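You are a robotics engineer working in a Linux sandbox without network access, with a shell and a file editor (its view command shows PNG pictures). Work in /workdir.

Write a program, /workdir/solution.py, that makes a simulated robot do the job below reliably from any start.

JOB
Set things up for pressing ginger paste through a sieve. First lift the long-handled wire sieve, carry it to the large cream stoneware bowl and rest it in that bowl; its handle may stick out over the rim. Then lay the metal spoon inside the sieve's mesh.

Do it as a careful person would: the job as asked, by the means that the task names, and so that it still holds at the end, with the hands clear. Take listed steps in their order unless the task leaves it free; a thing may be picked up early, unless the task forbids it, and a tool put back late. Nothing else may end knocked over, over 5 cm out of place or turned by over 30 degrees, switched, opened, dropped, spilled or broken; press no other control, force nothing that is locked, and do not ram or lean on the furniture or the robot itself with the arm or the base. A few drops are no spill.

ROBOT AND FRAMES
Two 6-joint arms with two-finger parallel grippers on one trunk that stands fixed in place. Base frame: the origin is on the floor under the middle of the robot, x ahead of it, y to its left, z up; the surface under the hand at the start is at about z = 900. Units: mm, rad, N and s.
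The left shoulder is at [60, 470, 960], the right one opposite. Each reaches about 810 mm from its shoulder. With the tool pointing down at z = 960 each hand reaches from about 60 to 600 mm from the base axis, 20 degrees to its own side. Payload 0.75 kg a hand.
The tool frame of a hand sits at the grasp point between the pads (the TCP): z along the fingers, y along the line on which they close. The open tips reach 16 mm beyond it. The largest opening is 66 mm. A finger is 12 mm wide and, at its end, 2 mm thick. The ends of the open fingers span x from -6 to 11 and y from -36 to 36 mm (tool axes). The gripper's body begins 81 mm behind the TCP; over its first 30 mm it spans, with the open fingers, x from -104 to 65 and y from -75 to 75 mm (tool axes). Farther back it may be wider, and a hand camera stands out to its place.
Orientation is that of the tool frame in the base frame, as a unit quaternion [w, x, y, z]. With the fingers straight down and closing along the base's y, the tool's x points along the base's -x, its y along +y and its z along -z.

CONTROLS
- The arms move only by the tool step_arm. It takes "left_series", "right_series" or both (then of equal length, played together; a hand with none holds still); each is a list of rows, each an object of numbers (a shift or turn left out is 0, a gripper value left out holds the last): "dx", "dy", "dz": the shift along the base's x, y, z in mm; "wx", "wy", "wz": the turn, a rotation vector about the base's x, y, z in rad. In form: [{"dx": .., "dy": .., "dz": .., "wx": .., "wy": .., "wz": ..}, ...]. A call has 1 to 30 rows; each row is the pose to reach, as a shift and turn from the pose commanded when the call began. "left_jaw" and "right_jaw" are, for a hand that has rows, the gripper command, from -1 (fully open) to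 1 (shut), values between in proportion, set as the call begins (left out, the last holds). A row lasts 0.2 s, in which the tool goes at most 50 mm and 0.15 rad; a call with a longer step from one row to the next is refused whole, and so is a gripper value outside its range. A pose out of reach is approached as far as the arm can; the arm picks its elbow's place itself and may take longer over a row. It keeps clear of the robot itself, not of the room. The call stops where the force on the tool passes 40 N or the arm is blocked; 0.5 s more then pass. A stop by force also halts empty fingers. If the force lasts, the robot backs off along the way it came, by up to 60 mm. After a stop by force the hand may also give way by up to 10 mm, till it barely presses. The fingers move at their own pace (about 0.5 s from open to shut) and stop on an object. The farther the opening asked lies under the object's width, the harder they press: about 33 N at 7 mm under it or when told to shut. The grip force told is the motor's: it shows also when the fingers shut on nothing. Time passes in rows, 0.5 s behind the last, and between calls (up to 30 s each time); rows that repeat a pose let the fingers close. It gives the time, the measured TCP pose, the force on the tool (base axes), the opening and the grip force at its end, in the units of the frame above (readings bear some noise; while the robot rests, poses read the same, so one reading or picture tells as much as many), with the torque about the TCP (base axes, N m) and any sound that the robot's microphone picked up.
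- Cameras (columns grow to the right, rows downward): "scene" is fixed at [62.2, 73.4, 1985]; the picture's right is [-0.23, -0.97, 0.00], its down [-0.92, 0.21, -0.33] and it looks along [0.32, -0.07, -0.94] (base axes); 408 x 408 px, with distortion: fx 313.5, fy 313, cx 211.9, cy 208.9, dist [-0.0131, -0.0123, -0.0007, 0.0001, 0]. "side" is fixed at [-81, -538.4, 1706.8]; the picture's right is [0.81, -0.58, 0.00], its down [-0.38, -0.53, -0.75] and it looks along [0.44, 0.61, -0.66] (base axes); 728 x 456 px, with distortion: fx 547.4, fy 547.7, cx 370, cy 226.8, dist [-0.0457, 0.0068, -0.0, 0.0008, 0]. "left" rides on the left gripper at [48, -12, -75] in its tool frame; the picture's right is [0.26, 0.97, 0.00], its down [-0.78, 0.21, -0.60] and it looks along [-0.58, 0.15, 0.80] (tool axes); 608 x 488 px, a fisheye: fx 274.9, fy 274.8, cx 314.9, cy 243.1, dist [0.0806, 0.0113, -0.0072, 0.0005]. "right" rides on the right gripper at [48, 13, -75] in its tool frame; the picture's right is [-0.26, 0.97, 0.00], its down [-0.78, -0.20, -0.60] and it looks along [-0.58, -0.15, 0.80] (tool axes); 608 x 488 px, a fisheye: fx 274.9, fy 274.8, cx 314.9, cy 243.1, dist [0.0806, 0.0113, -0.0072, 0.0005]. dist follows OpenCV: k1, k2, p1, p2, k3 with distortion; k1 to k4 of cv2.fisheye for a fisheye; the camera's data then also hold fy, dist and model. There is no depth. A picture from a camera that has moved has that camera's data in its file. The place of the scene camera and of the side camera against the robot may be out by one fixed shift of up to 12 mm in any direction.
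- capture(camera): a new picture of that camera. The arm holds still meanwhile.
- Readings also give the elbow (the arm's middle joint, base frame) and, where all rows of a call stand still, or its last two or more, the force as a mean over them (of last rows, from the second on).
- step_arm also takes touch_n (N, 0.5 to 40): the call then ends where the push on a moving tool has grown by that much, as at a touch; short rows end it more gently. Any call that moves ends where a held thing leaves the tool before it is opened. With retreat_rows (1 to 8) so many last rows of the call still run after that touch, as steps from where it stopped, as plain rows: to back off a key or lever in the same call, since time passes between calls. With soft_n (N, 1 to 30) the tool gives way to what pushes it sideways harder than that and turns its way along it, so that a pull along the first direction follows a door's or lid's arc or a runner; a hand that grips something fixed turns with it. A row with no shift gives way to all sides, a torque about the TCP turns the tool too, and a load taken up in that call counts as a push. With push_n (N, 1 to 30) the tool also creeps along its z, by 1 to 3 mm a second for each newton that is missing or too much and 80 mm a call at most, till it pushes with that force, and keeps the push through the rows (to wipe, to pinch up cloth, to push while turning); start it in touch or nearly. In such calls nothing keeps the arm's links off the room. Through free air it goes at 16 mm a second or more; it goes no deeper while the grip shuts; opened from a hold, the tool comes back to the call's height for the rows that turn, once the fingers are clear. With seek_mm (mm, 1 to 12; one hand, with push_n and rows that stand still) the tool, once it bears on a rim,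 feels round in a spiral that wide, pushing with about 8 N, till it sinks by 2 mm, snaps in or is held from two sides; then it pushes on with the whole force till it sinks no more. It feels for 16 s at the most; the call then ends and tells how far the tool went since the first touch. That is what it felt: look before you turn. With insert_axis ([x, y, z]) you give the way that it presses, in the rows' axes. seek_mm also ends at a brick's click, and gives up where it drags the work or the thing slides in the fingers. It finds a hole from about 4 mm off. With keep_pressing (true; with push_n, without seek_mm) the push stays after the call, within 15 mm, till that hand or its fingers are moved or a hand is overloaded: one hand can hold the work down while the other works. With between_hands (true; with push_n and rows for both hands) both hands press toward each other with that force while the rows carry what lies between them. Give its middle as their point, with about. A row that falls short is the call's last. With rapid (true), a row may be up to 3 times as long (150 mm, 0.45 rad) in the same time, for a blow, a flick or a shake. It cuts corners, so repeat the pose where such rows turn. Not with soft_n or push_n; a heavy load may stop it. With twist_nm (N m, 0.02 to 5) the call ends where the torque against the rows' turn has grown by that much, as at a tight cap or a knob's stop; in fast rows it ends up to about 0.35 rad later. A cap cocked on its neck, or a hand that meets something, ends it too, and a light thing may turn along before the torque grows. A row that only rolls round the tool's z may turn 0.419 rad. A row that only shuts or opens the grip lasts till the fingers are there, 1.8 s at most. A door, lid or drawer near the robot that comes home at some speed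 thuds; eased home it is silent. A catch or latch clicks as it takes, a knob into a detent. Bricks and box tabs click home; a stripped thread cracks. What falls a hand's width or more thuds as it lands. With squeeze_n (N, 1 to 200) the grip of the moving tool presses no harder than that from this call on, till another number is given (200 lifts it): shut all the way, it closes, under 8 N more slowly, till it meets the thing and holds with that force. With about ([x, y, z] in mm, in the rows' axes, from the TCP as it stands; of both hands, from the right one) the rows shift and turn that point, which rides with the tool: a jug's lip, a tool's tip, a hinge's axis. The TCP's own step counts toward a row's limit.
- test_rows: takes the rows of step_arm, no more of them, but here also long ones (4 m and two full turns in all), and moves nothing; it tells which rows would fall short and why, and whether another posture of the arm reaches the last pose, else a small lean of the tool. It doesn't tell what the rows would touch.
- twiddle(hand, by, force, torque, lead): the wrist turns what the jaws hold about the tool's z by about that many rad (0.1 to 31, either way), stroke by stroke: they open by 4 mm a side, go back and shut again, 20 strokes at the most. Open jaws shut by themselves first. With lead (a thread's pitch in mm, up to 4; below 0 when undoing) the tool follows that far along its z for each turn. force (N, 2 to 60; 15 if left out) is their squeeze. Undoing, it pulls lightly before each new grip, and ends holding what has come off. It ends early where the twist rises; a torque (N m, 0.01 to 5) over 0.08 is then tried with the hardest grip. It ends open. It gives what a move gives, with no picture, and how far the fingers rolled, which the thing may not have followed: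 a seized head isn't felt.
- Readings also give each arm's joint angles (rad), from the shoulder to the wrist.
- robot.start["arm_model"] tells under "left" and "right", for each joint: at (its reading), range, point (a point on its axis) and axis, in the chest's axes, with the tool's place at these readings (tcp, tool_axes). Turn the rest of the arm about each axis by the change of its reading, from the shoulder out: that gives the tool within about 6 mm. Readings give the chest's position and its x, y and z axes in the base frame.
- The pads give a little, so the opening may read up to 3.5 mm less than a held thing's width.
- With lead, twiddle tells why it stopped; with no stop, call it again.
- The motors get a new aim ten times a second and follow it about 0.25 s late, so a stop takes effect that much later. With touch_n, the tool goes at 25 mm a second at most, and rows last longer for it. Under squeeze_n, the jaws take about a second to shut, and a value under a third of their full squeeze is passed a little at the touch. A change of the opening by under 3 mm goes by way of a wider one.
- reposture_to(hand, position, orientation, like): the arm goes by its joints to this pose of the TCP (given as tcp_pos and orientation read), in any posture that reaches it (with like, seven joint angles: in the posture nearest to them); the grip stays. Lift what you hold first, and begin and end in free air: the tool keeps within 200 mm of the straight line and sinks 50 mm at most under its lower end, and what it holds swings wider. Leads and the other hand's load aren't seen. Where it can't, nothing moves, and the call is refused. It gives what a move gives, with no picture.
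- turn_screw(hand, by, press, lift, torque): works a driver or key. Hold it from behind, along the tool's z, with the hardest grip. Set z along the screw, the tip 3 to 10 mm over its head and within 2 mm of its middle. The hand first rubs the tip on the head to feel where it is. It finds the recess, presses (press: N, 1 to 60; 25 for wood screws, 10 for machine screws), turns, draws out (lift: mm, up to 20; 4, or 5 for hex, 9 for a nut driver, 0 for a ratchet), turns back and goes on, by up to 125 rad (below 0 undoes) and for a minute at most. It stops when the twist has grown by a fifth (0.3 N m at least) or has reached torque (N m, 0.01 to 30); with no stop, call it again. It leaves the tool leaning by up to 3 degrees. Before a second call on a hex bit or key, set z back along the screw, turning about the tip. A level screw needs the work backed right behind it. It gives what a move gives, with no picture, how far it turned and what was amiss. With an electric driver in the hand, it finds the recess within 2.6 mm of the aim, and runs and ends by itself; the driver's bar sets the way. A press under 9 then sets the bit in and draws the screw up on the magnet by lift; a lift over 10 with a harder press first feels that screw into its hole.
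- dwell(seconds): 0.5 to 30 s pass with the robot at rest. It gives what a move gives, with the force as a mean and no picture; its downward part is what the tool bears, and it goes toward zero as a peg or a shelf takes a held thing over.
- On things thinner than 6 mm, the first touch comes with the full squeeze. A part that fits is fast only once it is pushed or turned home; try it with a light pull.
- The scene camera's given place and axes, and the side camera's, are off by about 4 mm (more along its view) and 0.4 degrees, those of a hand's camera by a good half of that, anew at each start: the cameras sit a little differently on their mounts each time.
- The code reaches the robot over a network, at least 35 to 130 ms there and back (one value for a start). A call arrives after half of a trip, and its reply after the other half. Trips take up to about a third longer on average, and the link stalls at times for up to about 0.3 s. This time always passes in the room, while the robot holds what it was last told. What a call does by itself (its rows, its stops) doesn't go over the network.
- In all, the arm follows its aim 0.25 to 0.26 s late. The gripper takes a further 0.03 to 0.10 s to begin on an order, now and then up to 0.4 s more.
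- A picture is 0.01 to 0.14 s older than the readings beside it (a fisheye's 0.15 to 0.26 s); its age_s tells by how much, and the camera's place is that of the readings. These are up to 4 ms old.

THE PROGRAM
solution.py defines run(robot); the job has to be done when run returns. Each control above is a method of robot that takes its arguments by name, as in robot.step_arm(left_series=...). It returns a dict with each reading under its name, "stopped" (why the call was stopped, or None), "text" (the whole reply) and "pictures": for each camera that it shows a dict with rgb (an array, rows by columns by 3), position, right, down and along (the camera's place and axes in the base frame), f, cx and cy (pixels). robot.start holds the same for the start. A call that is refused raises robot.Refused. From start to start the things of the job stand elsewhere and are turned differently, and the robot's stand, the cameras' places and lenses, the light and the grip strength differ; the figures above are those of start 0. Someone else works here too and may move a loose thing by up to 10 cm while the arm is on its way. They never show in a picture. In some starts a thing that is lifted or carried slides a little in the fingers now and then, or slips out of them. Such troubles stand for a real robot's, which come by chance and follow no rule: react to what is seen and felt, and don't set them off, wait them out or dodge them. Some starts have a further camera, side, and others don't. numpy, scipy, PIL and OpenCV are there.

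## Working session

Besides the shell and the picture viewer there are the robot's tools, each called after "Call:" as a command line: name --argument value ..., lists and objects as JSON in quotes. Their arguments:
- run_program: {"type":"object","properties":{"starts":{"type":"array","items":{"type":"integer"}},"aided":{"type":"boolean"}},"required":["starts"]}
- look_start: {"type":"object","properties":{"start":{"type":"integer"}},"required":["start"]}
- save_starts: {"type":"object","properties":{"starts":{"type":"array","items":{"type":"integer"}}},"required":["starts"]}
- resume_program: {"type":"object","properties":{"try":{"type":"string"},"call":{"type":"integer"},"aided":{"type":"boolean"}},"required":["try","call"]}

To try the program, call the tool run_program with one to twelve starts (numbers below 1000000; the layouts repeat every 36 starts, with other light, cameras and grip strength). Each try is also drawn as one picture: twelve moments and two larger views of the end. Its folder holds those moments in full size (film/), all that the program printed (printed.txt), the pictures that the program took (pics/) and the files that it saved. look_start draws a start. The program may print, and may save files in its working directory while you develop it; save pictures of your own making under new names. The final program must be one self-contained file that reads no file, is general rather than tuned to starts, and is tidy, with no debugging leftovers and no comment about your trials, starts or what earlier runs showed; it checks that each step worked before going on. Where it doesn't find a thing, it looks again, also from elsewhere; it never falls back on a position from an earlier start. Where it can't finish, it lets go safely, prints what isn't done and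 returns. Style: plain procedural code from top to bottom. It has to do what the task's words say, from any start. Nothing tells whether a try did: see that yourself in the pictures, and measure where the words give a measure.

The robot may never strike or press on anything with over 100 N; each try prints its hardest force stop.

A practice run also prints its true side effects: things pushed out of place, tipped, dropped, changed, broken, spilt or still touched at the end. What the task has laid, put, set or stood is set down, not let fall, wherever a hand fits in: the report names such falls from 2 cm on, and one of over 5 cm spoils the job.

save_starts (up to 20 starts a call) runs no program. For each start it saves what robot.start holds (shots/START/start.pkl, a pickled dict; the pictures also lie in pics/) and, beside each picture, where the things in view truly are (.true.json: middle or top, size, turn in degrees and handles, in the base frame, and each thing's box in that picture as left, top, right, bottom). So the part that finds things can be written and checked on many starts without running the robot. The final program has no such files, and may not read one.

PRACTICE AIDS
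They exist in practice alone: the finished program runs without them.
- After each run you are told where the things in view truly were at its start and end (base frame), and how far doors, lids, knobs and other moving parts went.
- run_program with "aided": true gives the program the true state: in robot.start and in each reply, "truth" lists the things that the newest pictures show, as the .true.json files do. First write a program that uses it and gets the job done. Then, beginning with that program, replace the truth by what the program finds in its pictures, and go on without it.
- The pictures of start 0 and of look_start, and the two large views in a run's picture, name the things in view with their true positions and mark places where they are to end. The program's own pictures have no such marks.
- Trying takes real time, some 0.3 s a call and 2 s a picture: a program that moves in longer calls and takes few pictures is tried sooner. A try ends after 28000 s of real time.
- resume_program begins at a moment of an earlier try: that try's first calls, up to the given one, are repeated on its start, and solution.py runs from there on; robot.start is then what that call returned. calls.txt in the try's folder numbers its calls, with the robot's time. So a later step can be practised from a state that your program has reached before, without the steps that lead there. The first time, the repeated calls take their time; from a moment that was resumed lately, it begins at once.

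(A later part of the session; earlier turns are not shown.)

```bash
cd /workdir && cat src/1b_find.py
```

```text
# What things look like

def drum(foot, top, height, base=0):
    """Model of an upright round thing: rims, sides and the colour inside."""
    low, high = ring(foot, z=base, count=16)[1:], ring(top, z=height, count=16)[1:]
    inside = np.linspace(low, high, 4)[:, ::2].reshape(-1, 3) * [0.7, 0.7, 1]
    sides = [line(ends, 40, 0.5) for ends in zip(low, high)]
    return np.vstack([line(ring(foot, z=base), 14), line(ring(top, z=height), 14), *sides, spots(inside, 0.7)])


def column(radius, top, x=0.0):
    """Points on the side and top of an upright cylinder."""
    side = [ring(radius, x=x, z=z, count=int(radius / 1.5)) for z in np.arange(top, 0, -12)]
    return np.vstack(side + [ring(r, x=x, z=top, count=int(r / 1.5) + 1) for r in np.arange(0, radius, 12)])


def box(x, y, z):
    return np.c_[[x, x, -x, -x, x], [-y, y, y, -y, -y], [z] * 5]


YELLOW = (20, 130, 80), (32, 255, 255)
CLUTTER = {  # colour range, model, solid shape, span of the turns to try
    "reamer": (YELLOW, np.r_[line(ring(61, z=125), 10), spots(np.r_[ring(50, z=125, count=16), ring(25, z=120, count=8)], 1),
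                             spots([(66, 0, 125)], 2), line([(70, 0, 115), (98, 0, 105)], 6)],
               np.r_[column(66, 132), column(25, 158), column(18, 122, 82)], 360),
    "jar": (YELLOW, drum(37, 35, 128), column(44, 132), 1),
    "bottle": (((88, 55, 30), (112, 255, 190)), drum(29, 29, 140), np.r_[column(40, 170), column(30, 205)], 1),
    "tub": (((0, 0, 130), (180, 70, 255)), drum(72, 89, 207), np.r_[column(94, 208), column(112, 208)[:75]], 1),
    "pan": (((0, 0, 0), (180, 255, 75)),
            np.r_[line(box(122, 65, 68), 14), spots(box(105, 48, 68), 2), spots(box(45, 48, 68), 2),
                  spots(np.r_[box(145, 45, 68), box(90, 88, 68), box(30, 88, 68)], -1.5)],
            grid(np.linspace(-122, 122, 21), np.linspace(-65, 65, 12), [40, 68]), 180),
}
BOWL_RIM = line(ring(127), 10)
SIEVE_RIM = line(ring(88, z=-1), 8)
SIEVE_MESH = spots(np.r_[ring(68, z=-25, count=13)[1:], ring(42, z=-55, count=9)[1:]], 1)
SIEVE_WIRE = np.r_[SIEVE_RIM, line(mirrored([(86, 20, 0), (120, 9.3, 0), (226, 12.2, 0), (234, 9, 0), (238, 0, 0)]), 4.5),
                   line(mirrored([(-88, 16, 0), (-100, 16, 0), (-106, 10, 0), (-106, 0, 0)]), 8)]
SIEVE = np.r_[SIEVE_WIRE, SIEVE_MESH]
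SIEVE_HALO = spots(ring(112, count=18)[1:], -1)
SIEVE_CLEAR = np.r_[np.delete(SIEVE_HALO, [8, 17], 0), spots(grid(np.arange(140, 241, 20), [-32, 32], [0]), -1)]
SPOON_GLINTS = spots(np.r_[ring(20, 11, 63, 6, 9)[1:], [(56, 0, 2), (70, 0, 2)]], 1)
SPOON_HEAD = np.r_[line(ring(31, 19.5, 63, 13), 7), SPOON_GLINTS]
SPOON_STEM = line(mirrored([(33, 2.8, 14), (22, 2.5, 16), (-8, 3.3, 11.5), (-38, 5, 5.5), (-60, 6, 2), (-86, 6, 1.5),
                            (-94, 0, 2)]), 6)
SPOON_CLEAR = spots(np.r_[np.delete(ring(44, 32, 63, 0, 14)[1:], [5, 6, 7], 0), grid(np.arange(-90, 21, 18), [-17, 17], [0]),
                          grid([-108, -116, -124, -132], [0], [0])], -1.5)
SPOON = np.r_[SPOON_HEAD, SPOON_STEM, SPOON_CLEAR]


def bowl_outline(eye):
    """Model of the bowl seen from nearby: all round, the rim or the collar's lower edge, whichever stands out."""
    edges = np.array([line(ring(r, z=z), r / 13) for r, z in ((128, -2), (126, -26))])
    sight_lines = (edges[..., :2] - eye[:2]) / (eye[2] - edges[..., 2:3])
    return edges[(sight_lines * edges[0, :, :2]).sum(-1).argmax(0), np.arange(edges.shape[1])]


def spoon_outline(eye):
    """Model of the spoon seen from nearby, where the belly of its head shows under the rim."""
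    belly = np.vstack([ring(31 * size, 19.5 * size, 63, 13 * size ** 2, 36) for size in np.arange(1, 0, -0.1)])
    sight_lines = (belly[:, :2] - eye[:2]) / (eye[2] - belly[:, 2:])
    edge = belly[cv2.convexHull(sight_lines.astype(np.float32), returnPoints=False)[:, 0]]
    return np.r_[line(np.r_[edge, edge[:1]], 6), SPOON_GLINTS, SPOON_STEM, SPOON_CLEAR]


# Finding things in the whole room

def everywhere(step, z, yaws=(0,), ground=None):
    """Poses on the counter: all within reach, or those round the given places and not in front of them."""
    poses = grid(np.arange(200, 900, step), np.arange(-700, 600, step), [COUNTER + z], yaws, [0], [0])
    if ground is None:
        return poses[np.minimum(*(apart(poses, SHOULDER[hand]) for hand in HANDS)) < 800]
    return poses[(apart(poses[:, None], ground).min(1) < 390) & (poses[:, 0] > ground[:, 0].min() - 70)]


def best_fit(views, model, starts, spread):
    return max((refine(views, model, start, spread, (2, 1)) for start in starts), key=lambda fit: fit[1])


def find_bowl(views):
    return best_fit(views, BOWL_RIM, peaks(views, BOWL_RIM[::2], everywhere(6, 125), 3, 3), [4, 4, 0, 0, 0, 0])


def best_sieve(views, starts):
    """Clutter passes for mesh and handle, so a whole rim with calm round it counts most."""
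    fits = np.array([refine(views, SIEVE, start, [4, 4, 0, 2, 0, 0], (2, 1))[0] for start in starts])
    value = scores(views, np.vstack([SIEVE_WIRE, *[SIEVE_RIM, SIEVE_CLEAR] * 3]), fits, 1) / len(views)
    return fits[value.argmax()], value.max()


def find_sieve(views):
    yaws, shifts = np.arange(-180, 180, 2.5), [-6, 0, 6]
    near = np.r_[grid(shifts, shifts, [-2], yaws, [-6.3], [0]), grid(shifts, shifts, [5], yaws, [-21], [0])]
    rims = peaks(views, np.r_[SIEVE_RIM, SIEVE_MESH, SIEVE_HALO][::2], everywhere(6, 82), 3, 4)
    return best_sieve(views, [peaks(views, SIEVE_WIRE[::2], rim + near, 3, 1)[0] for rim in rims])


def find_sieve_in_bowl(views, bowl):
    shifts = np.arange(-24, 25, 6)
    near = grid(shifts, shifts, [-30], np.arange(-180, 180, 2.5), [15.5], [0])
    pose, score = best_sieve(views, peaks(views, SIEVE_WIRE[::2], bowl * [1, 1, 1, 0, 0, 0] + near, 3, 2))
    return pose, score + 0.07  # the bowl's own rim leaves less calm round it


def find_spoon(views, ground):
    """Head and stem must both be there, as a long edge passes for a stem and any clutter for a head."""
    views = [thin_only(view) for view in views]
    blob = np.r_[spots(np.r_[ring(14, z=8, count=8)[1:], [(0, 0, 5)]], 1), spots(ring(42, count=12)[1:], -0.6)]
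    near = chain(grid(*[np.arange(-12, 13, 4)] * 2, [0], np.arange(-180, 180, 4), [0], [0]), [-63, 0, 0, 0, 0, 0])
    heads = peaks(views, blob, everywhere(5, 0, ground=ground), 3, 20)
    starts = [peaks(views, SPOON[::2], head + near, 3, 1)[0] for head in heads]
    starts = np.array(starts)[np.argsort(-spoon_likeness(views, np.array(starts)))[:4]]
    fits = np.array([refine(views, SPOON, start, [4, 4, 0, 3, 0, 0], (2, 1))[0] for start in starts])
    value = spoon_likeness(views, fits)
    return fits[value.argmax()], value.max()


def spoon_likeness(views, poses):
    clear = SPOON_CLEAR * [1, 1, 1, 1, 1, 1, 1, 0.5]
    head, stem = (scores(views, np.r_[part, clear], poses, 1.5) for part in (SPOON_HEAD, SPOON_STEM))
    return np.sqrt(head * stem)


def spoon_across(sieve, side, slope, skew):
    """Poses of the spoon with its head in the mesh and its stem on the rim, at that side of the sieve."""
    zero = 0 * side
    on_rim = np.c_[86 * np.cos(np.radians(side)), 86 * np.sin(np.radians(side)), zero, side + 180 + skew, -slope, zero]
    return chain(sieve, chain(on_rim, np.c_[96 - 1.75 * slope, zero, zero, zero, zero, zero]))


def find_spoon_in_sieve(view, sieve):
    """Only what shows within the rim counts; an empty mesh has no long straight edges."""
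    outside = np.ones(view["field"].shape, np.float32)
    blot(view, outside, placed(sieve, ring(76)))
    views = [dict(view, field=view["field"] * (1 - outside))]
    poses = spoon_across(sieve, *grid(np.arange(-180, 180, 2), np.arange(6, 43, 6), np.arange(-20, 21, 5)).T)
    model = SPOON_STEM[SPOON_STEM[:, 0] > -45]
    return max((refine(views, model, start, [1, 1, 1, 1, 1, 0], (2, 1), (start, [6, 6, 6, 6, 6, 1]))
                for start in peaks(views, model, poses, 2, 3)), key=lambda fit: fit[1])


def find_clutter(views, name, ground):
    colour, model, _, span = CLUTTER[name]
    views = [tinted(view, *colour) for view in views]
    starts = peaks(views, model[::2], everywhere(10, 0, np.arange(0, span % 360 + 1, 15), ground), 5, 3)
    near = grid([-6, 0, 6], [-6, 0, 6], [0], np.arange(0, span, 7.5), [0], [0])
    starts = [peaks(views, model, start + near, 3, 1)[0] for start in starts]
    return best_fit(views, model, starts, [4, 4, 0, span > 1, 0, 0])


def find_near(view, model, guess, leeway, swing):
    """Pose and score of a thing in a hand's picture: about where it was guessed, or else a little way off."""
    fits = []
    for reach, step in ((24, 4), (108, 6)):
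        shifts = np.arange(-reach, reach + 1, step)
        near = grid(shifts, shifts, [0], np.arange(-swing, swing + 1, 4), [0], [0])
        for start in peaks([view], model[::3], guess + near[apart(near, [0, 0]) <= reach], 4, 2):
            trust = start, [25, 25, leeway, 3 + swing, 3.5, 3.5]
            pose, score = refine([view], model, start, [4, 4, 4, 2, 2, 2], (3, 2, 1), trust)
            fits.append((pose, score * (1 if apart(pose, guess) < 30 else 0.8)))
    return max(fits, key=lambda fit: fit[1])
```

```bash
cd /workdir && cat src/2_plan.py
```

```text
# Planning

BOWL_WALL = np.vstack([ring(r, z=z) for r, z in ((128, 0), (121, 0), (121, -25), (113, -50), (101, -75), (83, -100))])
HAND_BODY = np.r_[balls(grid([0], [-50, -25, 0, 25, 50], [103]), 29), balls(grid([-12, 12], [-30, 30], [62]), 17),
                  balls(grid([0], [-24, 24], [32]), 13), balls(grid([-55], [-12, 12], [82]), 13),
                  balls([(-38, 0, 102)], 14), balls(grid([52, 80], [0], [108]), 28),
                  balls(grid([5], [0], [135, 157, 179, 200]), 26)]
ARM_RADII = np.array([22, 22, 22, 22, 22, 22, 24, 34, 42, 42, 38, 34, 34, 34])  # from the wrist toward the shoulder
LEANING = 45.0  # angle of the hand to the sieve at which the end of the handle bears on the hand
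HANDLE_ASIDE = {"right": 180, "left": 125}  # yaw of a handle laid by that hand at which the left arm can reach past it
TIPPED = np.array([0, 0, 7, 0, -14.7, 0])  # from the sieve standing on its mesh to its handle lying on the counter
FINGERTIPS = balls(grid([0], [-22, 22], [-9, 8]), 7)
SIEVE_FRAME = np.r_[ring(88, count=36), grid(np.arange(100, 239, 11.5), [-11, 11], [0]), grid([-104], [-12, 12], [0])]
SIEVE_SOLID = np.r_[balls(SIEVE_FRAME[::2], 4), balls(np.r_[ring(45, z=-35, count=8), [(0, 0, -50)]], 30)]
HEAD = np.array([63, 0, 6, 0, 0, 0.0])
SPOON_SOLID = np.r_[balls(grid(np.arange(-90, 31, 20), [0], [7]), 6), balls(grid([50, 76], [0], [10]), 18)]


def arm_joints(hand, poses):
    """Wrist, elbow, the wrist's distance from the shoulder, and its bend and twist in degrees."""
    _, across, back = turns(poses).as_matrix().transpose(2, 0, 1)
    wrist = poses[:, :3] + WRIST * back
    span = np.linalg.norm(wrist - SHOULDER[hand], axis=1, keepdims=True)
    out = (wrist - SHOULDER[hand]) / span
    up = ([0, 0, 1] - out * out[:, 2:]) / np.sqrt(1 - out[:, 2:] ** 2)
    along = np.minimum((span ** 2 + UPPER_ARM ** 2 - FOREARM ** 2) / (2 * span), UPPER_ARM)
    elbow = SHOULDER[hand] + along * out + np.sqrt(UPPER_ARM ** 2 - along ** 2) * up
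    hinge = np.cross(back, wrist - elbow)
    bend = np.arctan2(np.linalg.norm(hinge, axis=1), ((elbow - wrist) * back).sum(1))
    twist = np.arctan2((np.cross(hinge, across) * back).sum(1), (hinge * across).sum(1))
    return wrist, elbow, span[:, 0], np.degrees(bend), np.degrees(twist)


def bearing(hand, poses):
    return np.degrees(np.arctan2(poses[..., 1] - SHOULDER[hand][1], poses[..., 0] - SHOULDER[hand][0]))


def reachable(hand, poses):
    _, _, span, bend, twist = arm_joints(hand, poses)
    twist = np.maximum(np.abs(twist), np.abs(wrap(poses[:, 3] - bearing(hand, poses))))
    return (span < STRETCH + 1) & (span > 280) & (bend > 17) & (bend < 121) & (twist < 160)


def overreach(hand, poses, stretch):
    """The level shift by which each wrist lies beyond that stretch of the arm."""
    wrist = arm_joints(hand, poses)[0] - SHOULDER[hand]
    allowed = np.sqrt(np.maximum(stretch ** 2 - wrist[:, 2:] ** 2, 1))
    return wrist * [1, 1, 0] * np.maximum(1 - allowed / np.linalg.norm(wrist[:, :2], axis=1, keepdims=True), 0)


def drawn_in(hand, poses, stretch=STRETCH):
    """The poses, leant and then moved toward the shoulder where the arm is too short for them."""
    lean = np.cross(overreach(hand, poses, stretch), [0, 0, 1]) / WRIST
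    lean /= np.maximum(np.linalg.norm(lean, axis=1, keepdims=True) / 0.2, 1)
    poses = posed(poses[:, :3], Rot.from_rotvec(lean) * turns(poses))
    return posed(poses[:, :3] - overreach(hand, poses, stretch), turns(poses))


def gap(tree, centres, radii):
    return (np.minimum(tree.query(centres, distance_upper_bound=80)[0], 80) - radii).min(-1)


def clearance(hand, poses, tree):
    """The least room in mm round hand and arm at each pose; far below zero if out of reach."""
    room = np.full(len(poses), -200.0)
    ok = reachable(hand, poses)
    if ok.any():
        wrist, elbow = arm_joints(hand, poses[ok])[:2]
        arm = np.concatenate([np.linspace(wrist, elbow, 11, axis=1)[:, 1:],
                              np.linspace(elbow, SHOULDER[hand], 8, axis=1)[:, 1:5]], 1)
        body = placed(poses[ok], HAND_BODY)
        room[ok] = np.minimum(gap(tree, body, HAND_BODY[:, 3]), gap(tree, arm, ARM_RADII))
    return room


def crowding(room):
    return np.exp(np.minimum((15 - room) / 7, 20))


def between(hand, start, goal, count):
    """Poses from start to goal, swinging round the shoulder."""
    ends = np.array([start, goal], float)
    angle = bearing(hand, ends)
    polar = np.c_[angle, apart(ends, SHOULDER[hand]), ends[:, 2], wrap(ends[:, 3] - angle), ends[:, 4:]]
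    a, r, z, twist, pitch, roll = np.linspace(*polar, count + 1)[1:].T
    x, y = SHOULDER[hand][0] + r * np.cos(np.radians(a)), SHOULDER[hand][1] + r * np.sin(np.radians(a))
    return drawn_in(hand, np.c_[x, y, z, a + twist, pitch, roll])


def headroom(hand, poses, tree, load):
    """Like clearance, but with the fingertips and with what they hold."""
    parts = FINGERTIPS if load is None else np.r_[FINGERTIPS, load]
    return np.minimum(clearance(hand, poses, tree), gap(tree, placed(poses, parts), parts[:, 3]))


def lookout(hand, goal, middle, tree, marks=None):
    """A roomy pose near the goal in which the camera points at the middle of a thing, with nothing hiding the marks."""
    turn, pitch, share, back = grid(np.arange(-40, 41, 20), np.arange(-6, 49, 6), [0.3, 0.6, 0.9], [90, 120, 150, 180]).T
    aims = np.c_[goal[:3] + share[:, None] * (middle[:3] - goal[:3]), goal[3] + turn, pitch, 0 * turn]
    ideal = chain(aims, back[:, None] * [0, 0, 1, 0, 0, 0])
    poses = drawn_in(hand, ideal)
    cost = (turn / 30) ** 2 + ((pitch - min(goal[4], 30)) / 20) ** 2 + np.abs(back - 120) / np.where(back < 120, 10, 60)
    cost += ((1 - share) * apart(goal, middle) / 70) ** 2 + (apart(poses, ideal) / 15) ** 2
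    cost += 12 * (turns(poses) * turns(ideal).inv()).magnitude() + crowding(headroom(hand, poses, tree, None) - 8)
    if marks is not None:
        sight_lines = np.linspace(chain(poses, EYE)[:, None, :3], marks, 20, axis=1).reshape(len(poses), -1, 3)
        cost += crowding(gap(tree, sight_lines, 18))
    return poses[cost.argmin()]


def overlook(job, tree):
    """The hand that can look most squarely into the sieve, and its pose for that."""
    yaw, pitch, back = grid(np.arange(-90, 91, 15), np.arange(-6, 49, 6), [130, 160]).T
    poses = chain(np.c_[np.tile(job["sieve"][:3], (len(yaw), 1)), yaw, pitch, 0 * yaw], back[:, None] * [0, 0, 1, 0, 0, 0])
    eye = chain(invert(job["sieve"]), chain(poses, EYE))
    slant = apart(eye, [0, 0]) / eye[:, 2]
    cost = [crowding(headroom(hand, poses, tree, None) - 15) + stance_cost(hand, poses, tree, ()) for hand in HANDS]
    cost = np.array(cost) + (slant / 0.3) ** 2
    hand, best = np.unravel_index(cost.argmin(), cost.shape)
    return HANDS[hand], poses[best]


def threshold(hand, goal, tree):
    """The roomiest pose a few centimetres short of the goal."""
    poses = np.array([raised(chain(goal, [0, 0, back, 0, 0, 0]), up) for back, up in ((55, 0), (40, 15), (20, 30), (0, 45))])
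    poses = drawn_in(hand, poses)
    return poses[np.minimum(clearance(hand, poses, tree), 15).argmax()]


def route(hand, start, goal, tree, load=None):
    """Corners of the roomiest way up, across and down, and the least room along it."""
    best = None
    for height in np.arange(goal[2], max(goal[2], 1190) + 1, 20):
        tops = np.array([raised(start, max(height - start[2], 0)), raised(goal, height - goal[2])])
        corners = [start, *drawn_in(hand, tops, EASY_STRETCH), *drawn_in(hand, goal[None])]
        poses = np.vstack([between(hand, a, b, n) for a, b, n in zip(corners, corners[1:], (6, 30, 6))])
        room = headroom(hand, poses, tree, load)
        cost = crowding(room - 10).sum() + height / 15
        if best is None or cost < best[0]:
            best = cost, corners[1:], room.min()
    return best[1:]


def stance_cost(hand, poses, tree, rises=(35, 70, 110, 150)):
    """Low where the hand has room, also on its way down and up, and the arm some reach and twist to spare."""
    _, _, span, _, twist = arm_joints(hand, poses)
    room = clearance(hand, poses, tree)
    for rise in rises:
        roomy = room > 0
        if roomy.any():
            above = drawn_in(hand, raised(poses[roomy], rise), STRETCH if rise < 50 else EASY_STRETCH)
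            room[roomy] = np.minimum(room[roomy], clearance(hand, above, tree))
    return crowding(room - 5) + 40 * (room < 3) + crowding(STRETCH - span + 8) / 2 + (twist / 140) ** 6


def grips_of(name):
    """Poses of a hand in the frame of the lying thing, and how much each is disliked."""
    if name == "sieve":
        handle = grid([116], [0], [-7], [180], np.arange(-5, 38, 3), [0])
        side, way, pitch = grid(np.r_[-140:-39:20, 40:141:20], [-1, 1], [-15, 0, 15, 30]).T
        rim = np.c_[82 * np.cos(np.radians(side)), 82 * np.sin(np.radians(side)), 0 * side - 14, side + 90 * way, 0 * side]
        rim = chain(np.c_[rim, 18 * way], pitch[:, None] * [0, 0, 0, 0, 1, 0])
        return np.r_[handle, rim], np.r_[0.5 + ((handle[:, 4] - 22) / 22) ** 2, (pitch / 40) ** 2]
    grips = grid([-70, -50, -30, -12, 0, 10, 20], [0], [16], [0, 180], np.r_[-8:33:8, 36:53:4], [0])
    return grips, np.minimum(((grips[:, 0] - 8) / 22) ** 2, 2 + np.abs(grips[:, 0]) / 40) + ((grips[:, 4] - 15) / 40) ** 2


def by_handle(name, grips):
    return (name == "sieve") & (grips[..., 0] > 100)


def carried(name, grips, width=22):
    """The grips as they are once the thing hangs in the hand: the spoon lines up, the sieve's handle leans on the hand.

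    The fingers converge toward their tips, so their opening tells how deep that handle lies between them.
    """
    grips = np.array(grips, float)
    if name == "spoon":
        grips[..., 3], grips[..., 5] = 180 * np.round(grips[..., 3] / 180), 0
    grips[by_handle(name, grips)] = [108, 0, -11, 180, 43.5, 0] + (min(width, 23) - 22) * np.array([0, 0, 5.5, 0, 3, 0])
    return grips


def rests_of(job, name, grip):
    """Poses in which the thing, carried in that grip, lies at its goal, and how much each is disliked."""
    if name == "sieve":
        yaw, pitch = grid(np.arange(-180, 180, 5), np.arange(13, 38, 3)).T
        rests = chain(np.c_[np.tile(job["bowl"][:3], (len(yaw), 1)), yaw, 0 * yaw, 0 * yaw], [16, 0, -27, 0, 0, 0])
        rests[:, 4] = pitch
        drop = job["bowl"][2] + 15 - chain(rests, grip)[:, 2]  # what the mesh has yet to go when the fingers meet the rim
        return rests, (drop / 14) ** 2 + 1000 * (drop > 40)
    side, slope, roll = grid(np.arange(-180, 180, 10), [12, 20, 28], [-36, -18, 0, 18, 36]).T
    rests = spoon_across(job["sieve"], side, slope, 0)
    rests[:, 5] = roll
    room = gap(cKDTree(placed(job["bowl"], BOWL_WALL)), placed(rests, SPOON_SOLID), SPOON_SOLID[:, 3])
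    return rests, ((slope - 25) / 14) ** 2 + (side / 180) ** 2 + (roll / 28) ** 2 + crowding(room + 16)


def on_counter(name, x, y, yaw):
    z, pitch = (80, -6.3) if name == "sieve" else (0, 0)
    return np.stack(np.broadcast_arrays(x, y, COUNTER + z, yaw, pitch, 0), -1).astype(float)


def surroundings(job, *names):
    """A search tree of the clutter, the bowl and the named things."""
    shapes = {"sieve": SIEVE_FRAME, "spoon": SPOON_SOLID}
    parts = [placed(job[name], shapes[name]) for name in names if job[name] is not None]
    return cKDTree(np.vstack([job["clutter"], placed(job["bowl"], BOWL_WALL), *parts]))


def obstacles(job, name):
    return surroundings(job, "sieve") if name == "spoon" else surroundings(job)


def pair_costs(hand, things, grips, tree):
    """The stance cost of each grip (columns) on each pose of a thing (rows)."""
    poses = chain(np.repeat(things, len(grips), 0), np.tile(grips, (len(things), 1)))
    return stance_cost(hand, poses, tree).reshape(len(things), len(grips))


def spare_places(job, name, count):
    """Random clear poses on the counter, among the places where the things first stood."""
    x, y = (RNG.dirichlet([0.6] * len(job["ground"]), count) @ job["ground"]).T
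    places = on_counter(name, x, y, RNG.uniform(-180, 180, count))
    solid = SIEVE_SOLID if name == "sieve" else SPOON_SOLID
    points = placed(places, solid)
    clear = gap(surroundings(job, "spoon" if name == "sieve" else "sieve"), points, solid[:, 3]) > 22
    return places[clear & ((name == "sieve") | (points[..., 0].min(1) > job["ground"][:, 0].min() - 40))]


def plan_drag(job, hand, tree):
    """Cost, grip and end of the best way to draw the spoon closer with the fingertips in its head."""
    head = chain(job["spoon"], HEAD)
    turn, pitch, short, way = grid(range(-15, 16, 5), range(20, 57, 2), range(0, 41, 5), range(-40, 41, 10)).T
    ahead, zero = bearing(hand, head), 0 * turn
    tips = chain(np.r_[head[:3], ahead, 0, 0], np.c_[16 - short, zero, zero, turn, pitch, zero])
    pull = np.c_[-130 * np.cos(np.radians(ahead + way)), -130 * np.sin(np.radians(ahead + way)), zero, zero, zero - 16, zero]
    poses = [chain(tips + share * pull, [0, 0, 16, 0, 0, 0]) for share in (0, 0.3, 0.6, 1)]
    cost = stance_cost(hand, poses[0], tree) + (pitch / 56) ** 8 + short / 8 + (way / 40) ** 2
    for on_way in poses:
        cost += (crowding(clearance(hand, on_way, tree) - 8) + crowding(gap(tree, on_way[:, None, :3], 20))) / 3
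    best = cost.argmin()
    grip = chain(invert(job["spoon"]), poses[0][best])
    return cost[best], grip, chain(poses[-1][best], invert(grip))


def dragging(name, grip):
    return name == "spoon" and grip[0] > 30


def load_of(name, grip):
    """The held thing as balls in the hand's frame; the sieve may hang a little lower than it should."""
    solid, sags = (SIEVE_SOLID, (0, 9)) if name == "sieve" else (SPOON_SOLID, (0,))
    poses = [invert(carried(name, grip) + [0, 0, 0, 0, sag, 0]) for sag in sags]
    return np.vstack([np.c_[placed(pose, solid), solid[:, 3]] for pose in poses])


def set_down_pose(name, grip, place):
    """The pose of the hand when the thing that it holds lies at that place."""
    return chain(place, np.r_[grip[:3], carried(name, grip)[3], grip[4:]])


def passage_cost(job, name, hand, grip, place, tree):
    """Low if there is a roomy way for the held thing from where it lies to the place."""
    height = 90 if by_handle(name, grip) else 35
    start, end = raised(chain(job[name], grip), height), raised(set_down_pose(name, grip, place), height)
    return crowding(route(hand, start, end, tree, load_of(name, grip))[1] + 6)


def plan_move(job, name):
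    """The best way on: cost, hand, its pose on the lying thing, and where to regrip (None: straight to the goal)."""
    tree = obstacles(job, name)
    grips, dislike = grips_of(name)
    rests, rest_cost = rests_of(job, name, carried(name, grips[0]))
    skews = grid([0], [0], [0], np.arange(-40, 41, 10), [0], [-14, 0, 14]) if name == "spoon" else np.zeros((1, 6))
    tried = grips[:, None] + skews
    final = by_handle(name, grips) if name == "sieve" else grips[:, 0] > -25  # by rim or tail, a thing is only shifted
    hemmed_in = (name == "sieve") * crowding(gap(cKDTree(job["clutter"]), placed(job["sieve"], SIEVE_FRAME), 0))
    pick, picked, finish, options = {}, {}, {}, []
    for hand in HANDS:
        cost = pair_costs(hand, job[name][None], tried.reshape(-1, 6), tree).reshape(len(grips), -1)
        cost += (skews[:, 3] / 24) ** 2 + (skews[:, 5] / 16) ** 2
        pick[hand] = cost.min(1) + dislike + job["setbacks"][hand, name] * (1.5 + RNG.random(len(grips)))
        picked[hand] = tried[np.arange(len(grips)), cost.argmin(1)]
        finish[hand] = np.full(len(grips), np.inf)
        finish[hand][final] = (pair_costs(hand, rests, carried(name, grips[final]), tree) + rest_cost[:, None]).min(0)
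        total = pick[hand] + finish[hand] + hemmed_in
        options.append((total.min(), hand, picked[hand][total.argmin()], None))
    places = spare_places(job, name, 2500)[:1200]
    if min(option[0] for option in options) > 5 and len(places):
        onward = np.full(len(places), np.inf)
        for hand in HANDS:
            good = np.argsort(finish[hand] + dislike)[:40]
            cost = pair_costs(hand, places, grips[good], tree) + (finish[hand] + dislike)[good]
            onward = np.minimum(onward, cost.min(1))
        onward += (name == "sieve") * (wrap(places[:, 3] - job[name][3]) / 120) ** 2
        places, onward = places[np.argsort(onward)[:300]], np.sort(onward)[:300]
        for hand in HANDS:
            good = np.argsort(pick[hand])[:50]
            total = pair_costs(hand, places, grips[good], tree) + pick[hand][good] + onward[:, None] + 2.5
            for best in np.argsort(total.min(1))[:20]:
                grip = picked[hand][good[total[best].argmin()]]
                cost = total[best].min() + passage_cost(job, name, hand, grip, places[best], tree)
                options.append((cost, hand, grip, places[best]))
            if name == "spoon":
                cost, grip, via = plan_drag(job, hand, tree)
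                options.append((cost + onward.min() + 6 + 2 * job["setbacks"][hand, name], hand, grip, via))
    return min(options, key=lambda option: option[0])


def plan_rest(job, name, hand, grip):
    """The cost and the pose of the best way to lay the held thing at its goal."""
    rests, rest_cost = rests_of(job, name, grip)
    cost = stance_cost(hand, chain(rests, grip), obstacles(job, name)) + rest_cost
    if name == "sieve":
        cost += (wrap(rests[:, 3] - HANDLE_ASIDE[hand]) / 25) ** 2
    return cost.min(), rests[cost.argmin()]
```

```bash
cd /workdir && cat src/3_move.py
```

```text
# Moving

def hand_pose(job, hand):
    w, x, y, z = job["reading"][hand + "_orientation"]
    return posed(job["reading"][hand + "_tcp_pos"], Rot.from_quat([x, y, z, w]) * TOOL_DOWN)


def opening(job, hand):
    return job["reading"][hand + "_grip_width"]


def play(job, hand, poses, **options):
    """One call that takes the hand through the poses; False if it was stopped."""
    start = hand_pose(job, hand)
    shifts = np.c_[poses[:, :3] - start[:3], (turns(poses) * turns(start).inv()).as_rotvec()]
    rows = [dict(zip(("dx", "dy", "dz", "wx", "wy", "wz"), row.tolist())) for row in shifts]
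    try:
        job["reading"] = job["robot"].step_arm(**{hand + "_series": rows}, **options)
    except job["robot"].Refused:
        return False
    return not job["reading"]["stopped"]


def glide(job, hand, goal, step=30, **options):
    """Move to the goal at about step mm a row; a stop ends it, unless it came from friction in a stretched arm."""
    for _ in range(4):
        start = hand_pose(job, hand)
        trace = np.vstack([start, between(hand, start, goal, 20)])
        length = np.linalg.norm(np.diff(trace[:, :3], axis=0), axis=1).max()
        angle = (turns(trace[1:]) * turns(trace[:-1]).inv()).magnitude().max()
        count = int(20 * max(length, 300 * angle) / step) + 1
        poses = between(hand, start, goal, count)[:29]
        if play(job, hand, np.vstack([poses, poses[-1]]), **options):
            if count <= 29:
                return True
        else:
            here = hand_pose(job, hand)
            if arm_joints(hand, here[None])[2][0] < EASY_STRETCH - 5 or np.linalg.norm(here[:3] - start[:3]) < 8:
                break
    return False


def settle(job, hand, goal, step=15, within=2.5):
    """Move to the goal and take up what the soft joints leave over."""
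    for _ in range(3):
        if not glide(job, hand, goal, step):
            return False
        if np.linalg.norm(hand_pose(job, hand)[:3] - drawn_in(hand, goal[None])[0, :3]) < within:
            break
    return True


def set_jaws(job, hand, width, squeeze=200, rows=5):
    poses = np.tile(hand_pose(job, hand), (rows, 1))
    return play(job, hand, poses, squeeze_n=squeeze, **{hand + "_jaw": 1 - width / 33})


def travel(job, hand, goal, tree, load=None):
    """Go to the goal over whatever stands in the way; an empty hand doesn't set out where there is no room."""
    corners, room = route(hand, hand_pose(job, hand), goal, tree, load)
    if room < 0 and load is None:
        return False
    for corner in corners[:2]:
        if np.linalg.norm(corner[:3] - hand_pose(job, hand)[:3]) > 8 and not glide(job, hand, corner):
            return False
    return settle(job, hand, goal, 20)


def bear_down(job, hand, **options):
    """Let the hand creep down for a moment, or keep it lightly on what it has met."""
    return play(job, hand, np.tile(hand_pose(job, hand), (7, 1)), push_n=3, insert_axis=[0, 0, -1], **options)


def sink(job, hand, lowest):
    """Let the hand creep down till it bears on something or has come to the lowest height."""
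    while hand_pose(job, hand)[2] > lowest:
        top = hand_pose(job, hand)[2]
        if not bear_down(job, hand):
            return False
        if top - hand_pose(job, hand)[2] < 2:
            break
    return True


def touch_down(job, hand, goal, height, beyond=30):
    """Lower the hand from that height over the goal till it bears on something or is that far beyond the goal."""
    return settle(job, hand, raised(goal, height), 12) and sink(job, hand, goal[2] - beyond)


def lift(job, hand, mm):
    goal = drawn_in(hand, raised(hand_pose(job, hand), mm)[None], STRETCH if mm < 50 else EASY_STRETCH)[0]
    return settle(job, hand, goal, 12, within=12)


def park(job, hand):
    """Raise the empty hand and take it aside, out of the cameras' sight lines."""
    if np.linalg.norm(hand_pose(job, hand)[:3] - PARK[hand][:3]) > 40:
        x, y, z, yaw, pitch, roll = hand_pose(job, hand)
        top = np.array([[x, y, max(z, 1180), yaw, min(pitch, 35), roll]])
        settle(job, hand, drawn_in(hand, top, EASY_STRETCH)[0], 15, within=20)
        glide(job, hand, PARK[hand], 40, **{hand + "_jaw": -1})
```

```bash
cd /workdir && cat src/4_act.py
```

```text
# Looking

def picture(job, name):
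    view = dict(job["robot"].capture(camera=name)["pictures"][name], weight=1.0)
    mask = np.pad(np.ones(np.subtract(view["rgb"].shape[:2], 2), np.uint8), 1)
    if name in HANDS:
        mask &= past_fingers(view, hand_pose(job, name), opening(job, name))
    return dict(view, field=feature_field(view["rgb"], mask))


def room_views(job):
    return [picture(job, name) for name in job["robot"].start["pictures"] if name not in HANDS]


def seek(job, finder, views, least):
    """The pose that the finder gives; where the views don't show the thing, the hands look from elsewhere."""
    pose, score = finder(views)
    for y, pitch in ((250, 20), (100, 35)):
        for hand, side in zip(HANDS, (-1, 1)):
            if score < least:
                glide(job, hand, np.array([350, side * y, 1200, -40 * side, pitch, 0.0]))
                pose, score = finder([picture(job, hand)])
                park(job, hand)
    return pose if score >= least else None


def beside(views, job, *names):
    """The views with the named things blanked out."""
    outlines = {"bowl": [np.r_[ring(136), ring(80, z=-125)]],
                "sieve": [np.r_[ring(94), ring(50, z=-70)], grid([-112, 244], [-18, 18], [0])]}
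    for name in names:
        for outline in outlines[name]:
            views = without(views, placed(job[name], outline))
    return views


def survey(job):
    """Park the hands and find bowl, sieve and clutter; gives the room's views with these blanked, or None."""
    for hand in HANDS:
        park(job, hand)
    fixed = room_views(job)
    job["bowl"] = seek(job, find_bowl, fixed, 0.55)
    if job["bowl"] is None:
        return None
    inside = find_sieve_in_bowl(fixed, job["bowl"])
    job["sieve"] = seek(job, lambda views: max(inside, find_sieve(beside(views, job, "bowl")), key=lambda fit: fit[1]),
                        fixed, 0.32)
    if job["sieve"] is None:
        return None
    if job["ground"] is None:
        job["ground"] = np.array([job["bowl"], *chain(job["sieve"], grid([-60, 150], *[[0]] * 5))])[:, :2]
    marks = np.r_[shifted(BOWL_RIM, job["bowl"]), shifted(SIEVE_WIRE, job["sieve"])]
    views = beside(fixed + [aligned(picture(job, hand), marks) for hand in HANDS], job, "bowl", "sieve")
    job["clutter"] = np.zeros((0, 3))
    for name in CLUTTER:
        pose, score = find_clutter(views, name, job["ground"][:3])
        if score > 0.3:
            solid = placed(pose, CLUTTER[name][2])
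            job["clutter"], views = np.r_[job["clutter"], solid], without(views, solid)
    return views[:len(fixed)]


def sight(job, hand, name, swing, anchor=(0, 0)):
    """Where the hand's camera sees the thing, near where it is thought to be; None if it isn't there.

    The pose fits best at the anchor, a point of the thing; its yaw may differ by swing degrees from what was thought.
    """
    view, pose = picture(job, hand), job[name]
    lying = name == "sieve" and not in_bowl(job)
    if name == "bowl":
        guesses = [(bowl_outline(view["position"] - pose[:3]), pose, 6)]
    elif name == "spoon":
        ways = [chain(pose, [0, 0, 0, turn, 0, 0]) for turn in ((0, 180) if swing else (0,))]
        guesses = [(spoon_outline(placed(invert(way), view["position"][None])[0]), way, 2) for way in ways]
    elif lying:
        guesses = [(SIEVE, on_counter(name, *pose[[0, 1, 3]]) + tip, 5) for tip in (0, TIPPED)]
    else:
        guesses = [(SIEVE, pose, 6)]
    seen, score = max((find_near(view, *guess, swing) for guess in guesses), key=lambda fit: fit[1])
    turned = swing and abs(wrap(seen[3] - pose[3])) > 20
    job["glimpse"] = seen if turned and name == "spoon" and score > 0.33 else None
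    if turned or score < 0.2:
        return None
    if lying:
        tipped = seen[4] + pose[4] < -30
        pose = on_counter(name, 0, 0, seen[3]) + TIPPED * tipped + [0, 0, 0, 0, 0, np.clip(seen[5], -5, 5)]
    elif name == "sieve":
        pose = np.r_[pose[:3], seen[3], pose[4:]]
    at = [*anchor, 0, 0, 0, 0]
    return pose + (chain(seen, at) - chain(pose, at)) * [1, 1, 0, 0, 0, 0]


def locate_spoon(job, views):
    """The spoon on the counter, turned the way that a hand has just seen it.

    A weak likeness doesn't count where a hand has twice looked for it in vain.
    """
    def finder(views):
        pose, score = find_spoon(views, job["ground"][:3])
        vain = [place for place in job["mirages"] if (apart(job["mirages"], place) < 30).sum() > 1]
        if score > 0.33 or not vain:
            return pose, score
        for place in vain:
            views = without(views, placed(place, ring(100, 30)))
        return find_spoon(views, job["ground"][:3])
    spoon = seek(job, finder, views, 0.2)
    if spoon is not None and job["glimpse"] is not None and apart(spoon, job["glimpse"]) < 50:
        spoon[3] = job["glimpse"][3]
    job["glimpse"] = None
    return spoon


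def spoon_in_mesh(job):
    """Look into the sieve from above."""
    tree = surroundings(job, "sieve")
    hand, pose = overlook(job, tree)
    travel(job, hand, pose, tree)
    view = picture(job, hand)
    park(job, hand)
    sieve, score = find_near(view, SIEVE, job["sieve"], 6, 16)
    return score > 0.2 and find_spoon_in_sieve(view, sieve)[1] > 0.28


def in_bowl(job):
    return apart(job["sieve"], job["bowl"]) < 45


def shift_all(job, name, seen):
    """Bring the places from the room's cameras into line with where a hand sees one of the things."""
    shift = (seen - job[name]) * [1, 1, 0, 0, 0, 0]
    for key in ("bowl", "sieve", "spoon", "via"):
        if job[key] is not None:
            job[key] = job[key] + shift
    job["clutter"], job[name] = job["clutter"] + shift[:3], seen


def bowl_marks(job):
    return [find_bowl([view]) for view in room_views(job)]


def follow_bowl(job, name):
    """Shift the goal of the named thing as far as the room's cameras have seen the bowl move; True if it has."""
    marks = bowl_marks(job)
    score, old, new = max(((min(a[1], b[1]), a[0], b[0]) for a, b in zip(job["marks"], marks)), key=lambda mark: mark[0])
    if score < 0.45 or apart(old, new) < 16:
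        return False
    job["marks"] = marks
    for key in ("bowl", "sieve") if name == "spoon" else ("bowl",):
        job[key] = job[key] + (new - old) * [1, 1, 0, 0, 0, 0]
    return True


# Handling

def holds(job, hand):
    """A spoon gripped on its edge is too thin to show in the opening, but it raises the grip force."""
    width, force = opening(job, hand), job["reading"][hand + "_grasp_force"]
    return width < 42 and (width > 0.8 or force > 1.07 * job["idle force"][hand])


def inspect_goal(job, hand, name, grip):
    """Look at where the thing is to go with the hand still empty; gives the pose seen, or None."""
    target, tree = TARGET[name], surroundings(job, "sieve")
    goal = chain(plan_rest(job, name, hand, carried(name, grip))[1], carried(name, grip))
    if not travel(job, hand, lookout(hand, goal, job[target], tree), tree):
        return None
    job["marks"] = bowl_marks(job)
    seen = sight(job, hand, target, 16 if target == "sieve" else 0)
    if seen is None or apart(seen, job[target]) > 45:
        return None
    shift_all(job, target, seen)
    return seen


def approach(job, hand, name, grip):
    """Bring the hand close to the thing, correcting its place on the way; False if it isn't found there."""
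    tree = surroundings(job, "sieve")
    middle = chain(job[name], [50 if name == "sieve" else 20, 0, 0, 0, 0, 0])
    marks = placed(job[name], SPOON_SOLID[[1, 4, 7]]) if name == "spoon" else None
    if not travel(job, hand, lookout(hand, chain(job[name], grip), middle, tree, marks), tree):
        return False
    seen = sight(job, hand, name, 12 if name == "sieve" else 32, grip[:2])
    if seen is None or apart(seen, job[name]) > 45:
        job["mirages"] += [job[name]] if name == "spoon" else []
        return False
    shift_all(job, name, seen)
    set_jaws(job, hand, 54 if name == "sieve" else 4 if dragging(name, grip) else 42, rows=2)
    for _ in range(2):
        tree = obstacles(job, name)
        if not travel(job, hand, threshold(hand, chain(job[name], grip), tree), tree):
            return False
        if dragging(name, grip):  # from so low down, the camera can't judge the range
            break
        seen = sight(job, hand, name, 12 if name == "sieve" else 0, grip[:2])
        change = np.inf if seen is None else apart(chain(seen, grip), chain(job[name], grip))
        if change > 32:
            return False
        shift_all(job, name, seen)
        if change < 10:
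            break
    return True


def hanging(pose):
    """How far the hand must rise from this pose for the sieve to lean on it, with the mesh still on the counter."""
    return COUNTER + 75 + 117 * np.sin(np.radians(LEANING - pose[4])) - pose[2]


def grip_handle(job, hand, grip):
    """Raise the handle in a light grip, so that it turns till its end bears on the hand, and only then grip hard.

    A handle that lies too shallow slips out; with one too deep, the fingertips meet the bowl before the sieve does.
    """
    goal = chain(job["sieve"], grip)
    rise = hanging(goal) + 6
    for narrowest, widest in ((21.1, 23), (20.7, 23.1), (16, 23.5)):
        if not settle(job, hand, goal, 10):
            break
        set_jaws(job, hand, 0, squeeze=12)
        goal = np.r_[hand_pose(job, hand)[:3], goal[3:]]
        deeper = np.clip(6 * (opening(job, hand) - 22.1), -7, 8) if opening(job, hand) > 16 else 8
        if narrowest < opening(job, hand) < widest:
            settle(job, hand, raised(goal, rise), 10)
            set_jaws(job, hand, 0)
            if 16 < opening(job, hand) < 24:
                return True
            set_jaws(job, hand, 0, squeeze=5)
            settle(job, hand, goal, 8)
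        set_jaws(job, hand, 54)
        goal = chain(goal, [0, 0, -deeper, 0, 0, 0])
    return False


def grip_spoon(job, hand, grip):
    """Shut the fingers in two stages, with their tips kept on the counter."""
    return (touch_down(job, hand, chain(job["spoon"], grip), 12)
            and bear_down(job, hand, **{hand + "_jaw": 1 - 16 / 33})
            and bear_down(job, hand, **{hand + "_jaw": 1}))


def drag_spoon(job, hand, grip):
    """Stretch the arm right out, set the fingertips on the far side of the spoon's head and draw it closer."""
    start, end = chain(job["spoon"], grip), chain(job["via"], grip)
    head, tips = chain(job["spoon"], HEAD), chain(start, [0, 0, -16, 0, 0, 0])
    outward = np.r_[start[:2] - SHOULDER[hand][:2], 0, 0, 0, 0] / apart(start, SHOULDER[hand])
    farthest = start + ((head - tips) @ outward + 32) * outward
    farthest[:3] -= overreach(hand, farthest[None], FULL_STRETCH)[0]
    if settle(job, hand, raised(start, 20), 12):
        shares = np.minimum(np.arange(1, 8) / 5, 1)[:, None]
        play(job, hand, hand_pose(job, hand) + shares * (farthest - start))
        if sink(job, hand, start[2] - 15):
            way = np.r_[(end - start)[:3], wrap((end - start)[3:])]
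            play(job, hand, hand_pose(job, hand) + np.linspace(0, way, 21)[1:], push_n=4, insert_axis=[0, 0, -1])
    lift(job, hand, 45)


def pick_up(job, hand, name, grip):
    """Shut the hand on the thing and lift it a little; True if it is held."""
    if name == "spoon":
        shut = grip_spoon(job, hand, grip)
    elif by_handle(name, grip):
        shut = grip_handle(job, hand, grip)
    else:
        shut = settle(job, hand, chain(job["sieve"], grip), 10) and set_jaws(job, hand, 0) and opening(job, hand) < 12
    if not (shut and holds(job, hand)):
        return False
    lift(job, hand, 35)
    return holds(job, hand)


def carry(job, hand, name, grip, goal):
    return travel(job, hand, goal, obstacles(job, name), load_of(name, grip)) and holds(job, hand)


def let_go(job, hand, name):
    """Ease the grip so that the thing settles, then open and draw the hand off."""
    set_jaws(job, hand, 0, squeeze=2)
    set_jaws(job, hand, 46 if name == "sieve" else min(opening(job, hand) + 22, 66))
    lift(job, hand, 70)


def set_aside(job, hand, name, grip, place):
    """Set the held thing down on the counter."""
    goal = set_down_pose(name, grip, place)
    height = hanging(goal) if by_handle(name, grip) else 0
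    for _ in range(2):
        if holds(job, hand) and not carry(job, hand, name, grip, raised(goal, height + 28)):
            lift(job, hand, 30)
        else:
            break
    if holds(job, hand) and by_handle(name, grip):
        settle(job, hand, raised(goal, height - 12), 10)
        set_jaws(job, hand, 0, squeeze=5)
        settle(job, hand, goal, 8)
    elif holds(job, hand):
        touch_down(job, hand, goal, 14)
    let_go(job, hand, name)


def lay_in(job, hand, name, grip):
    """Carry the held thing over its goal and lower it in; False if it didn't get there."""
    for _ in range(4):
        felt = carried(name, grip, opening(job, hand))
        cost, rest = plan_rest(job, name, hand, felt)
        goal = chain(rest, felt)
        if cost > 150 or not carry(job, hand, name, grip, raised(goal, 135 if name == "sieve" else 75)):
            return False
        slid = abs(carried(name, grip, opening(job, hand))[2] - felt[2]) > 3
        if follow_bowl(job, name) or slid:
            continue
        if name == "spoon":
            return touch_down(job, hand, goal, 40, -6)
        return (settle(job, hand, raised(goal, 20), 12) and set_jaws(job, hand, 0, squeeze=9)
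                and touch_down(job, hand, goal, 20))
    return False


def move(job, name):
    """One go at the thing: to its goal, or to a place where it can be gripped better."""
    cost, hand, grip, job["via"] = plan_move(job, name)
    if cost > 100:
        return
    set_jaws(job, hand, 0)
    job["idle force"][hand] = job["reading"][hand + "_grasp_force"]
    set_jaws(job, hand, 66, rows=2)
    aim = inspect_goal(job, hand, name, grip) if job["via"] is None else job[TARGET[name]]
    if aim is None or not approach(job, hand, name, grip):
        job["setbacks"][hand, name] += 1
        return
    if dragging(name, grip):
        drag_spoon(job, hand, grip)
        return
    home, held = job[name], pick_up(job, hand, name, grip)
    if held and job["via"] is not None:
        set_aside(job, hand, name, grip, job["via"])
        job["setbacks"].clear()
        return
    if held:
        job["carried"] = name
        shift_all(job, TARGET[name], aim)
    if held and lay_in(job, hand, name, grip):
        let_go(job, hand, name)
    else:
        job["setbacks"][hand, name] += 1
        set_aside(job, hand, name, grip, home)


def run(robot):
    job = {"robot": robot, "reading": robot.start, "ground": None, "via": None, "carried": None,
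           "idle force": {}, "mirages": [], "glimpse": None, "setbacks": Counter()}
    trouble = "it did not work out in twenty goes"
    for _ in range(20):
        views = survey(job)
        if views is None:
            trouble = "the bowl or the sieve is nowhere to be seen"
            break
        if in_bowl(job):
            if job["carried"] == "spoon" and spoon_in_mesh(job):
                print("Done: the sieve rests in the bowl and the spoon lies in its mesh.")
                return
            job["spoon"] = locate_spoon(job, views)
            if job["spoon"] is None:
                trouble = "the spoon is nowhere to be seen"
                break
        else:
            pose, score = find_spoon(views, job["ground"][:3])
            job["spoon"] = pose if score > 0.2 else None
        if job["spoon"] is not None:
            job["ground"] = np.r_[job["ground"], job["spoon"][None, :2]][:4]
        move(job, "spoon" if in_bowl(job) else "sieve")
    for hand in HANDS:
        park(job, hand)
    placed_sieve = views is not None and in_bowl(job)
    print("Not done:", "the spoon is not in the sieve;" if placed_sieve else "sieve and spoon are not in place;", trouble)
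```

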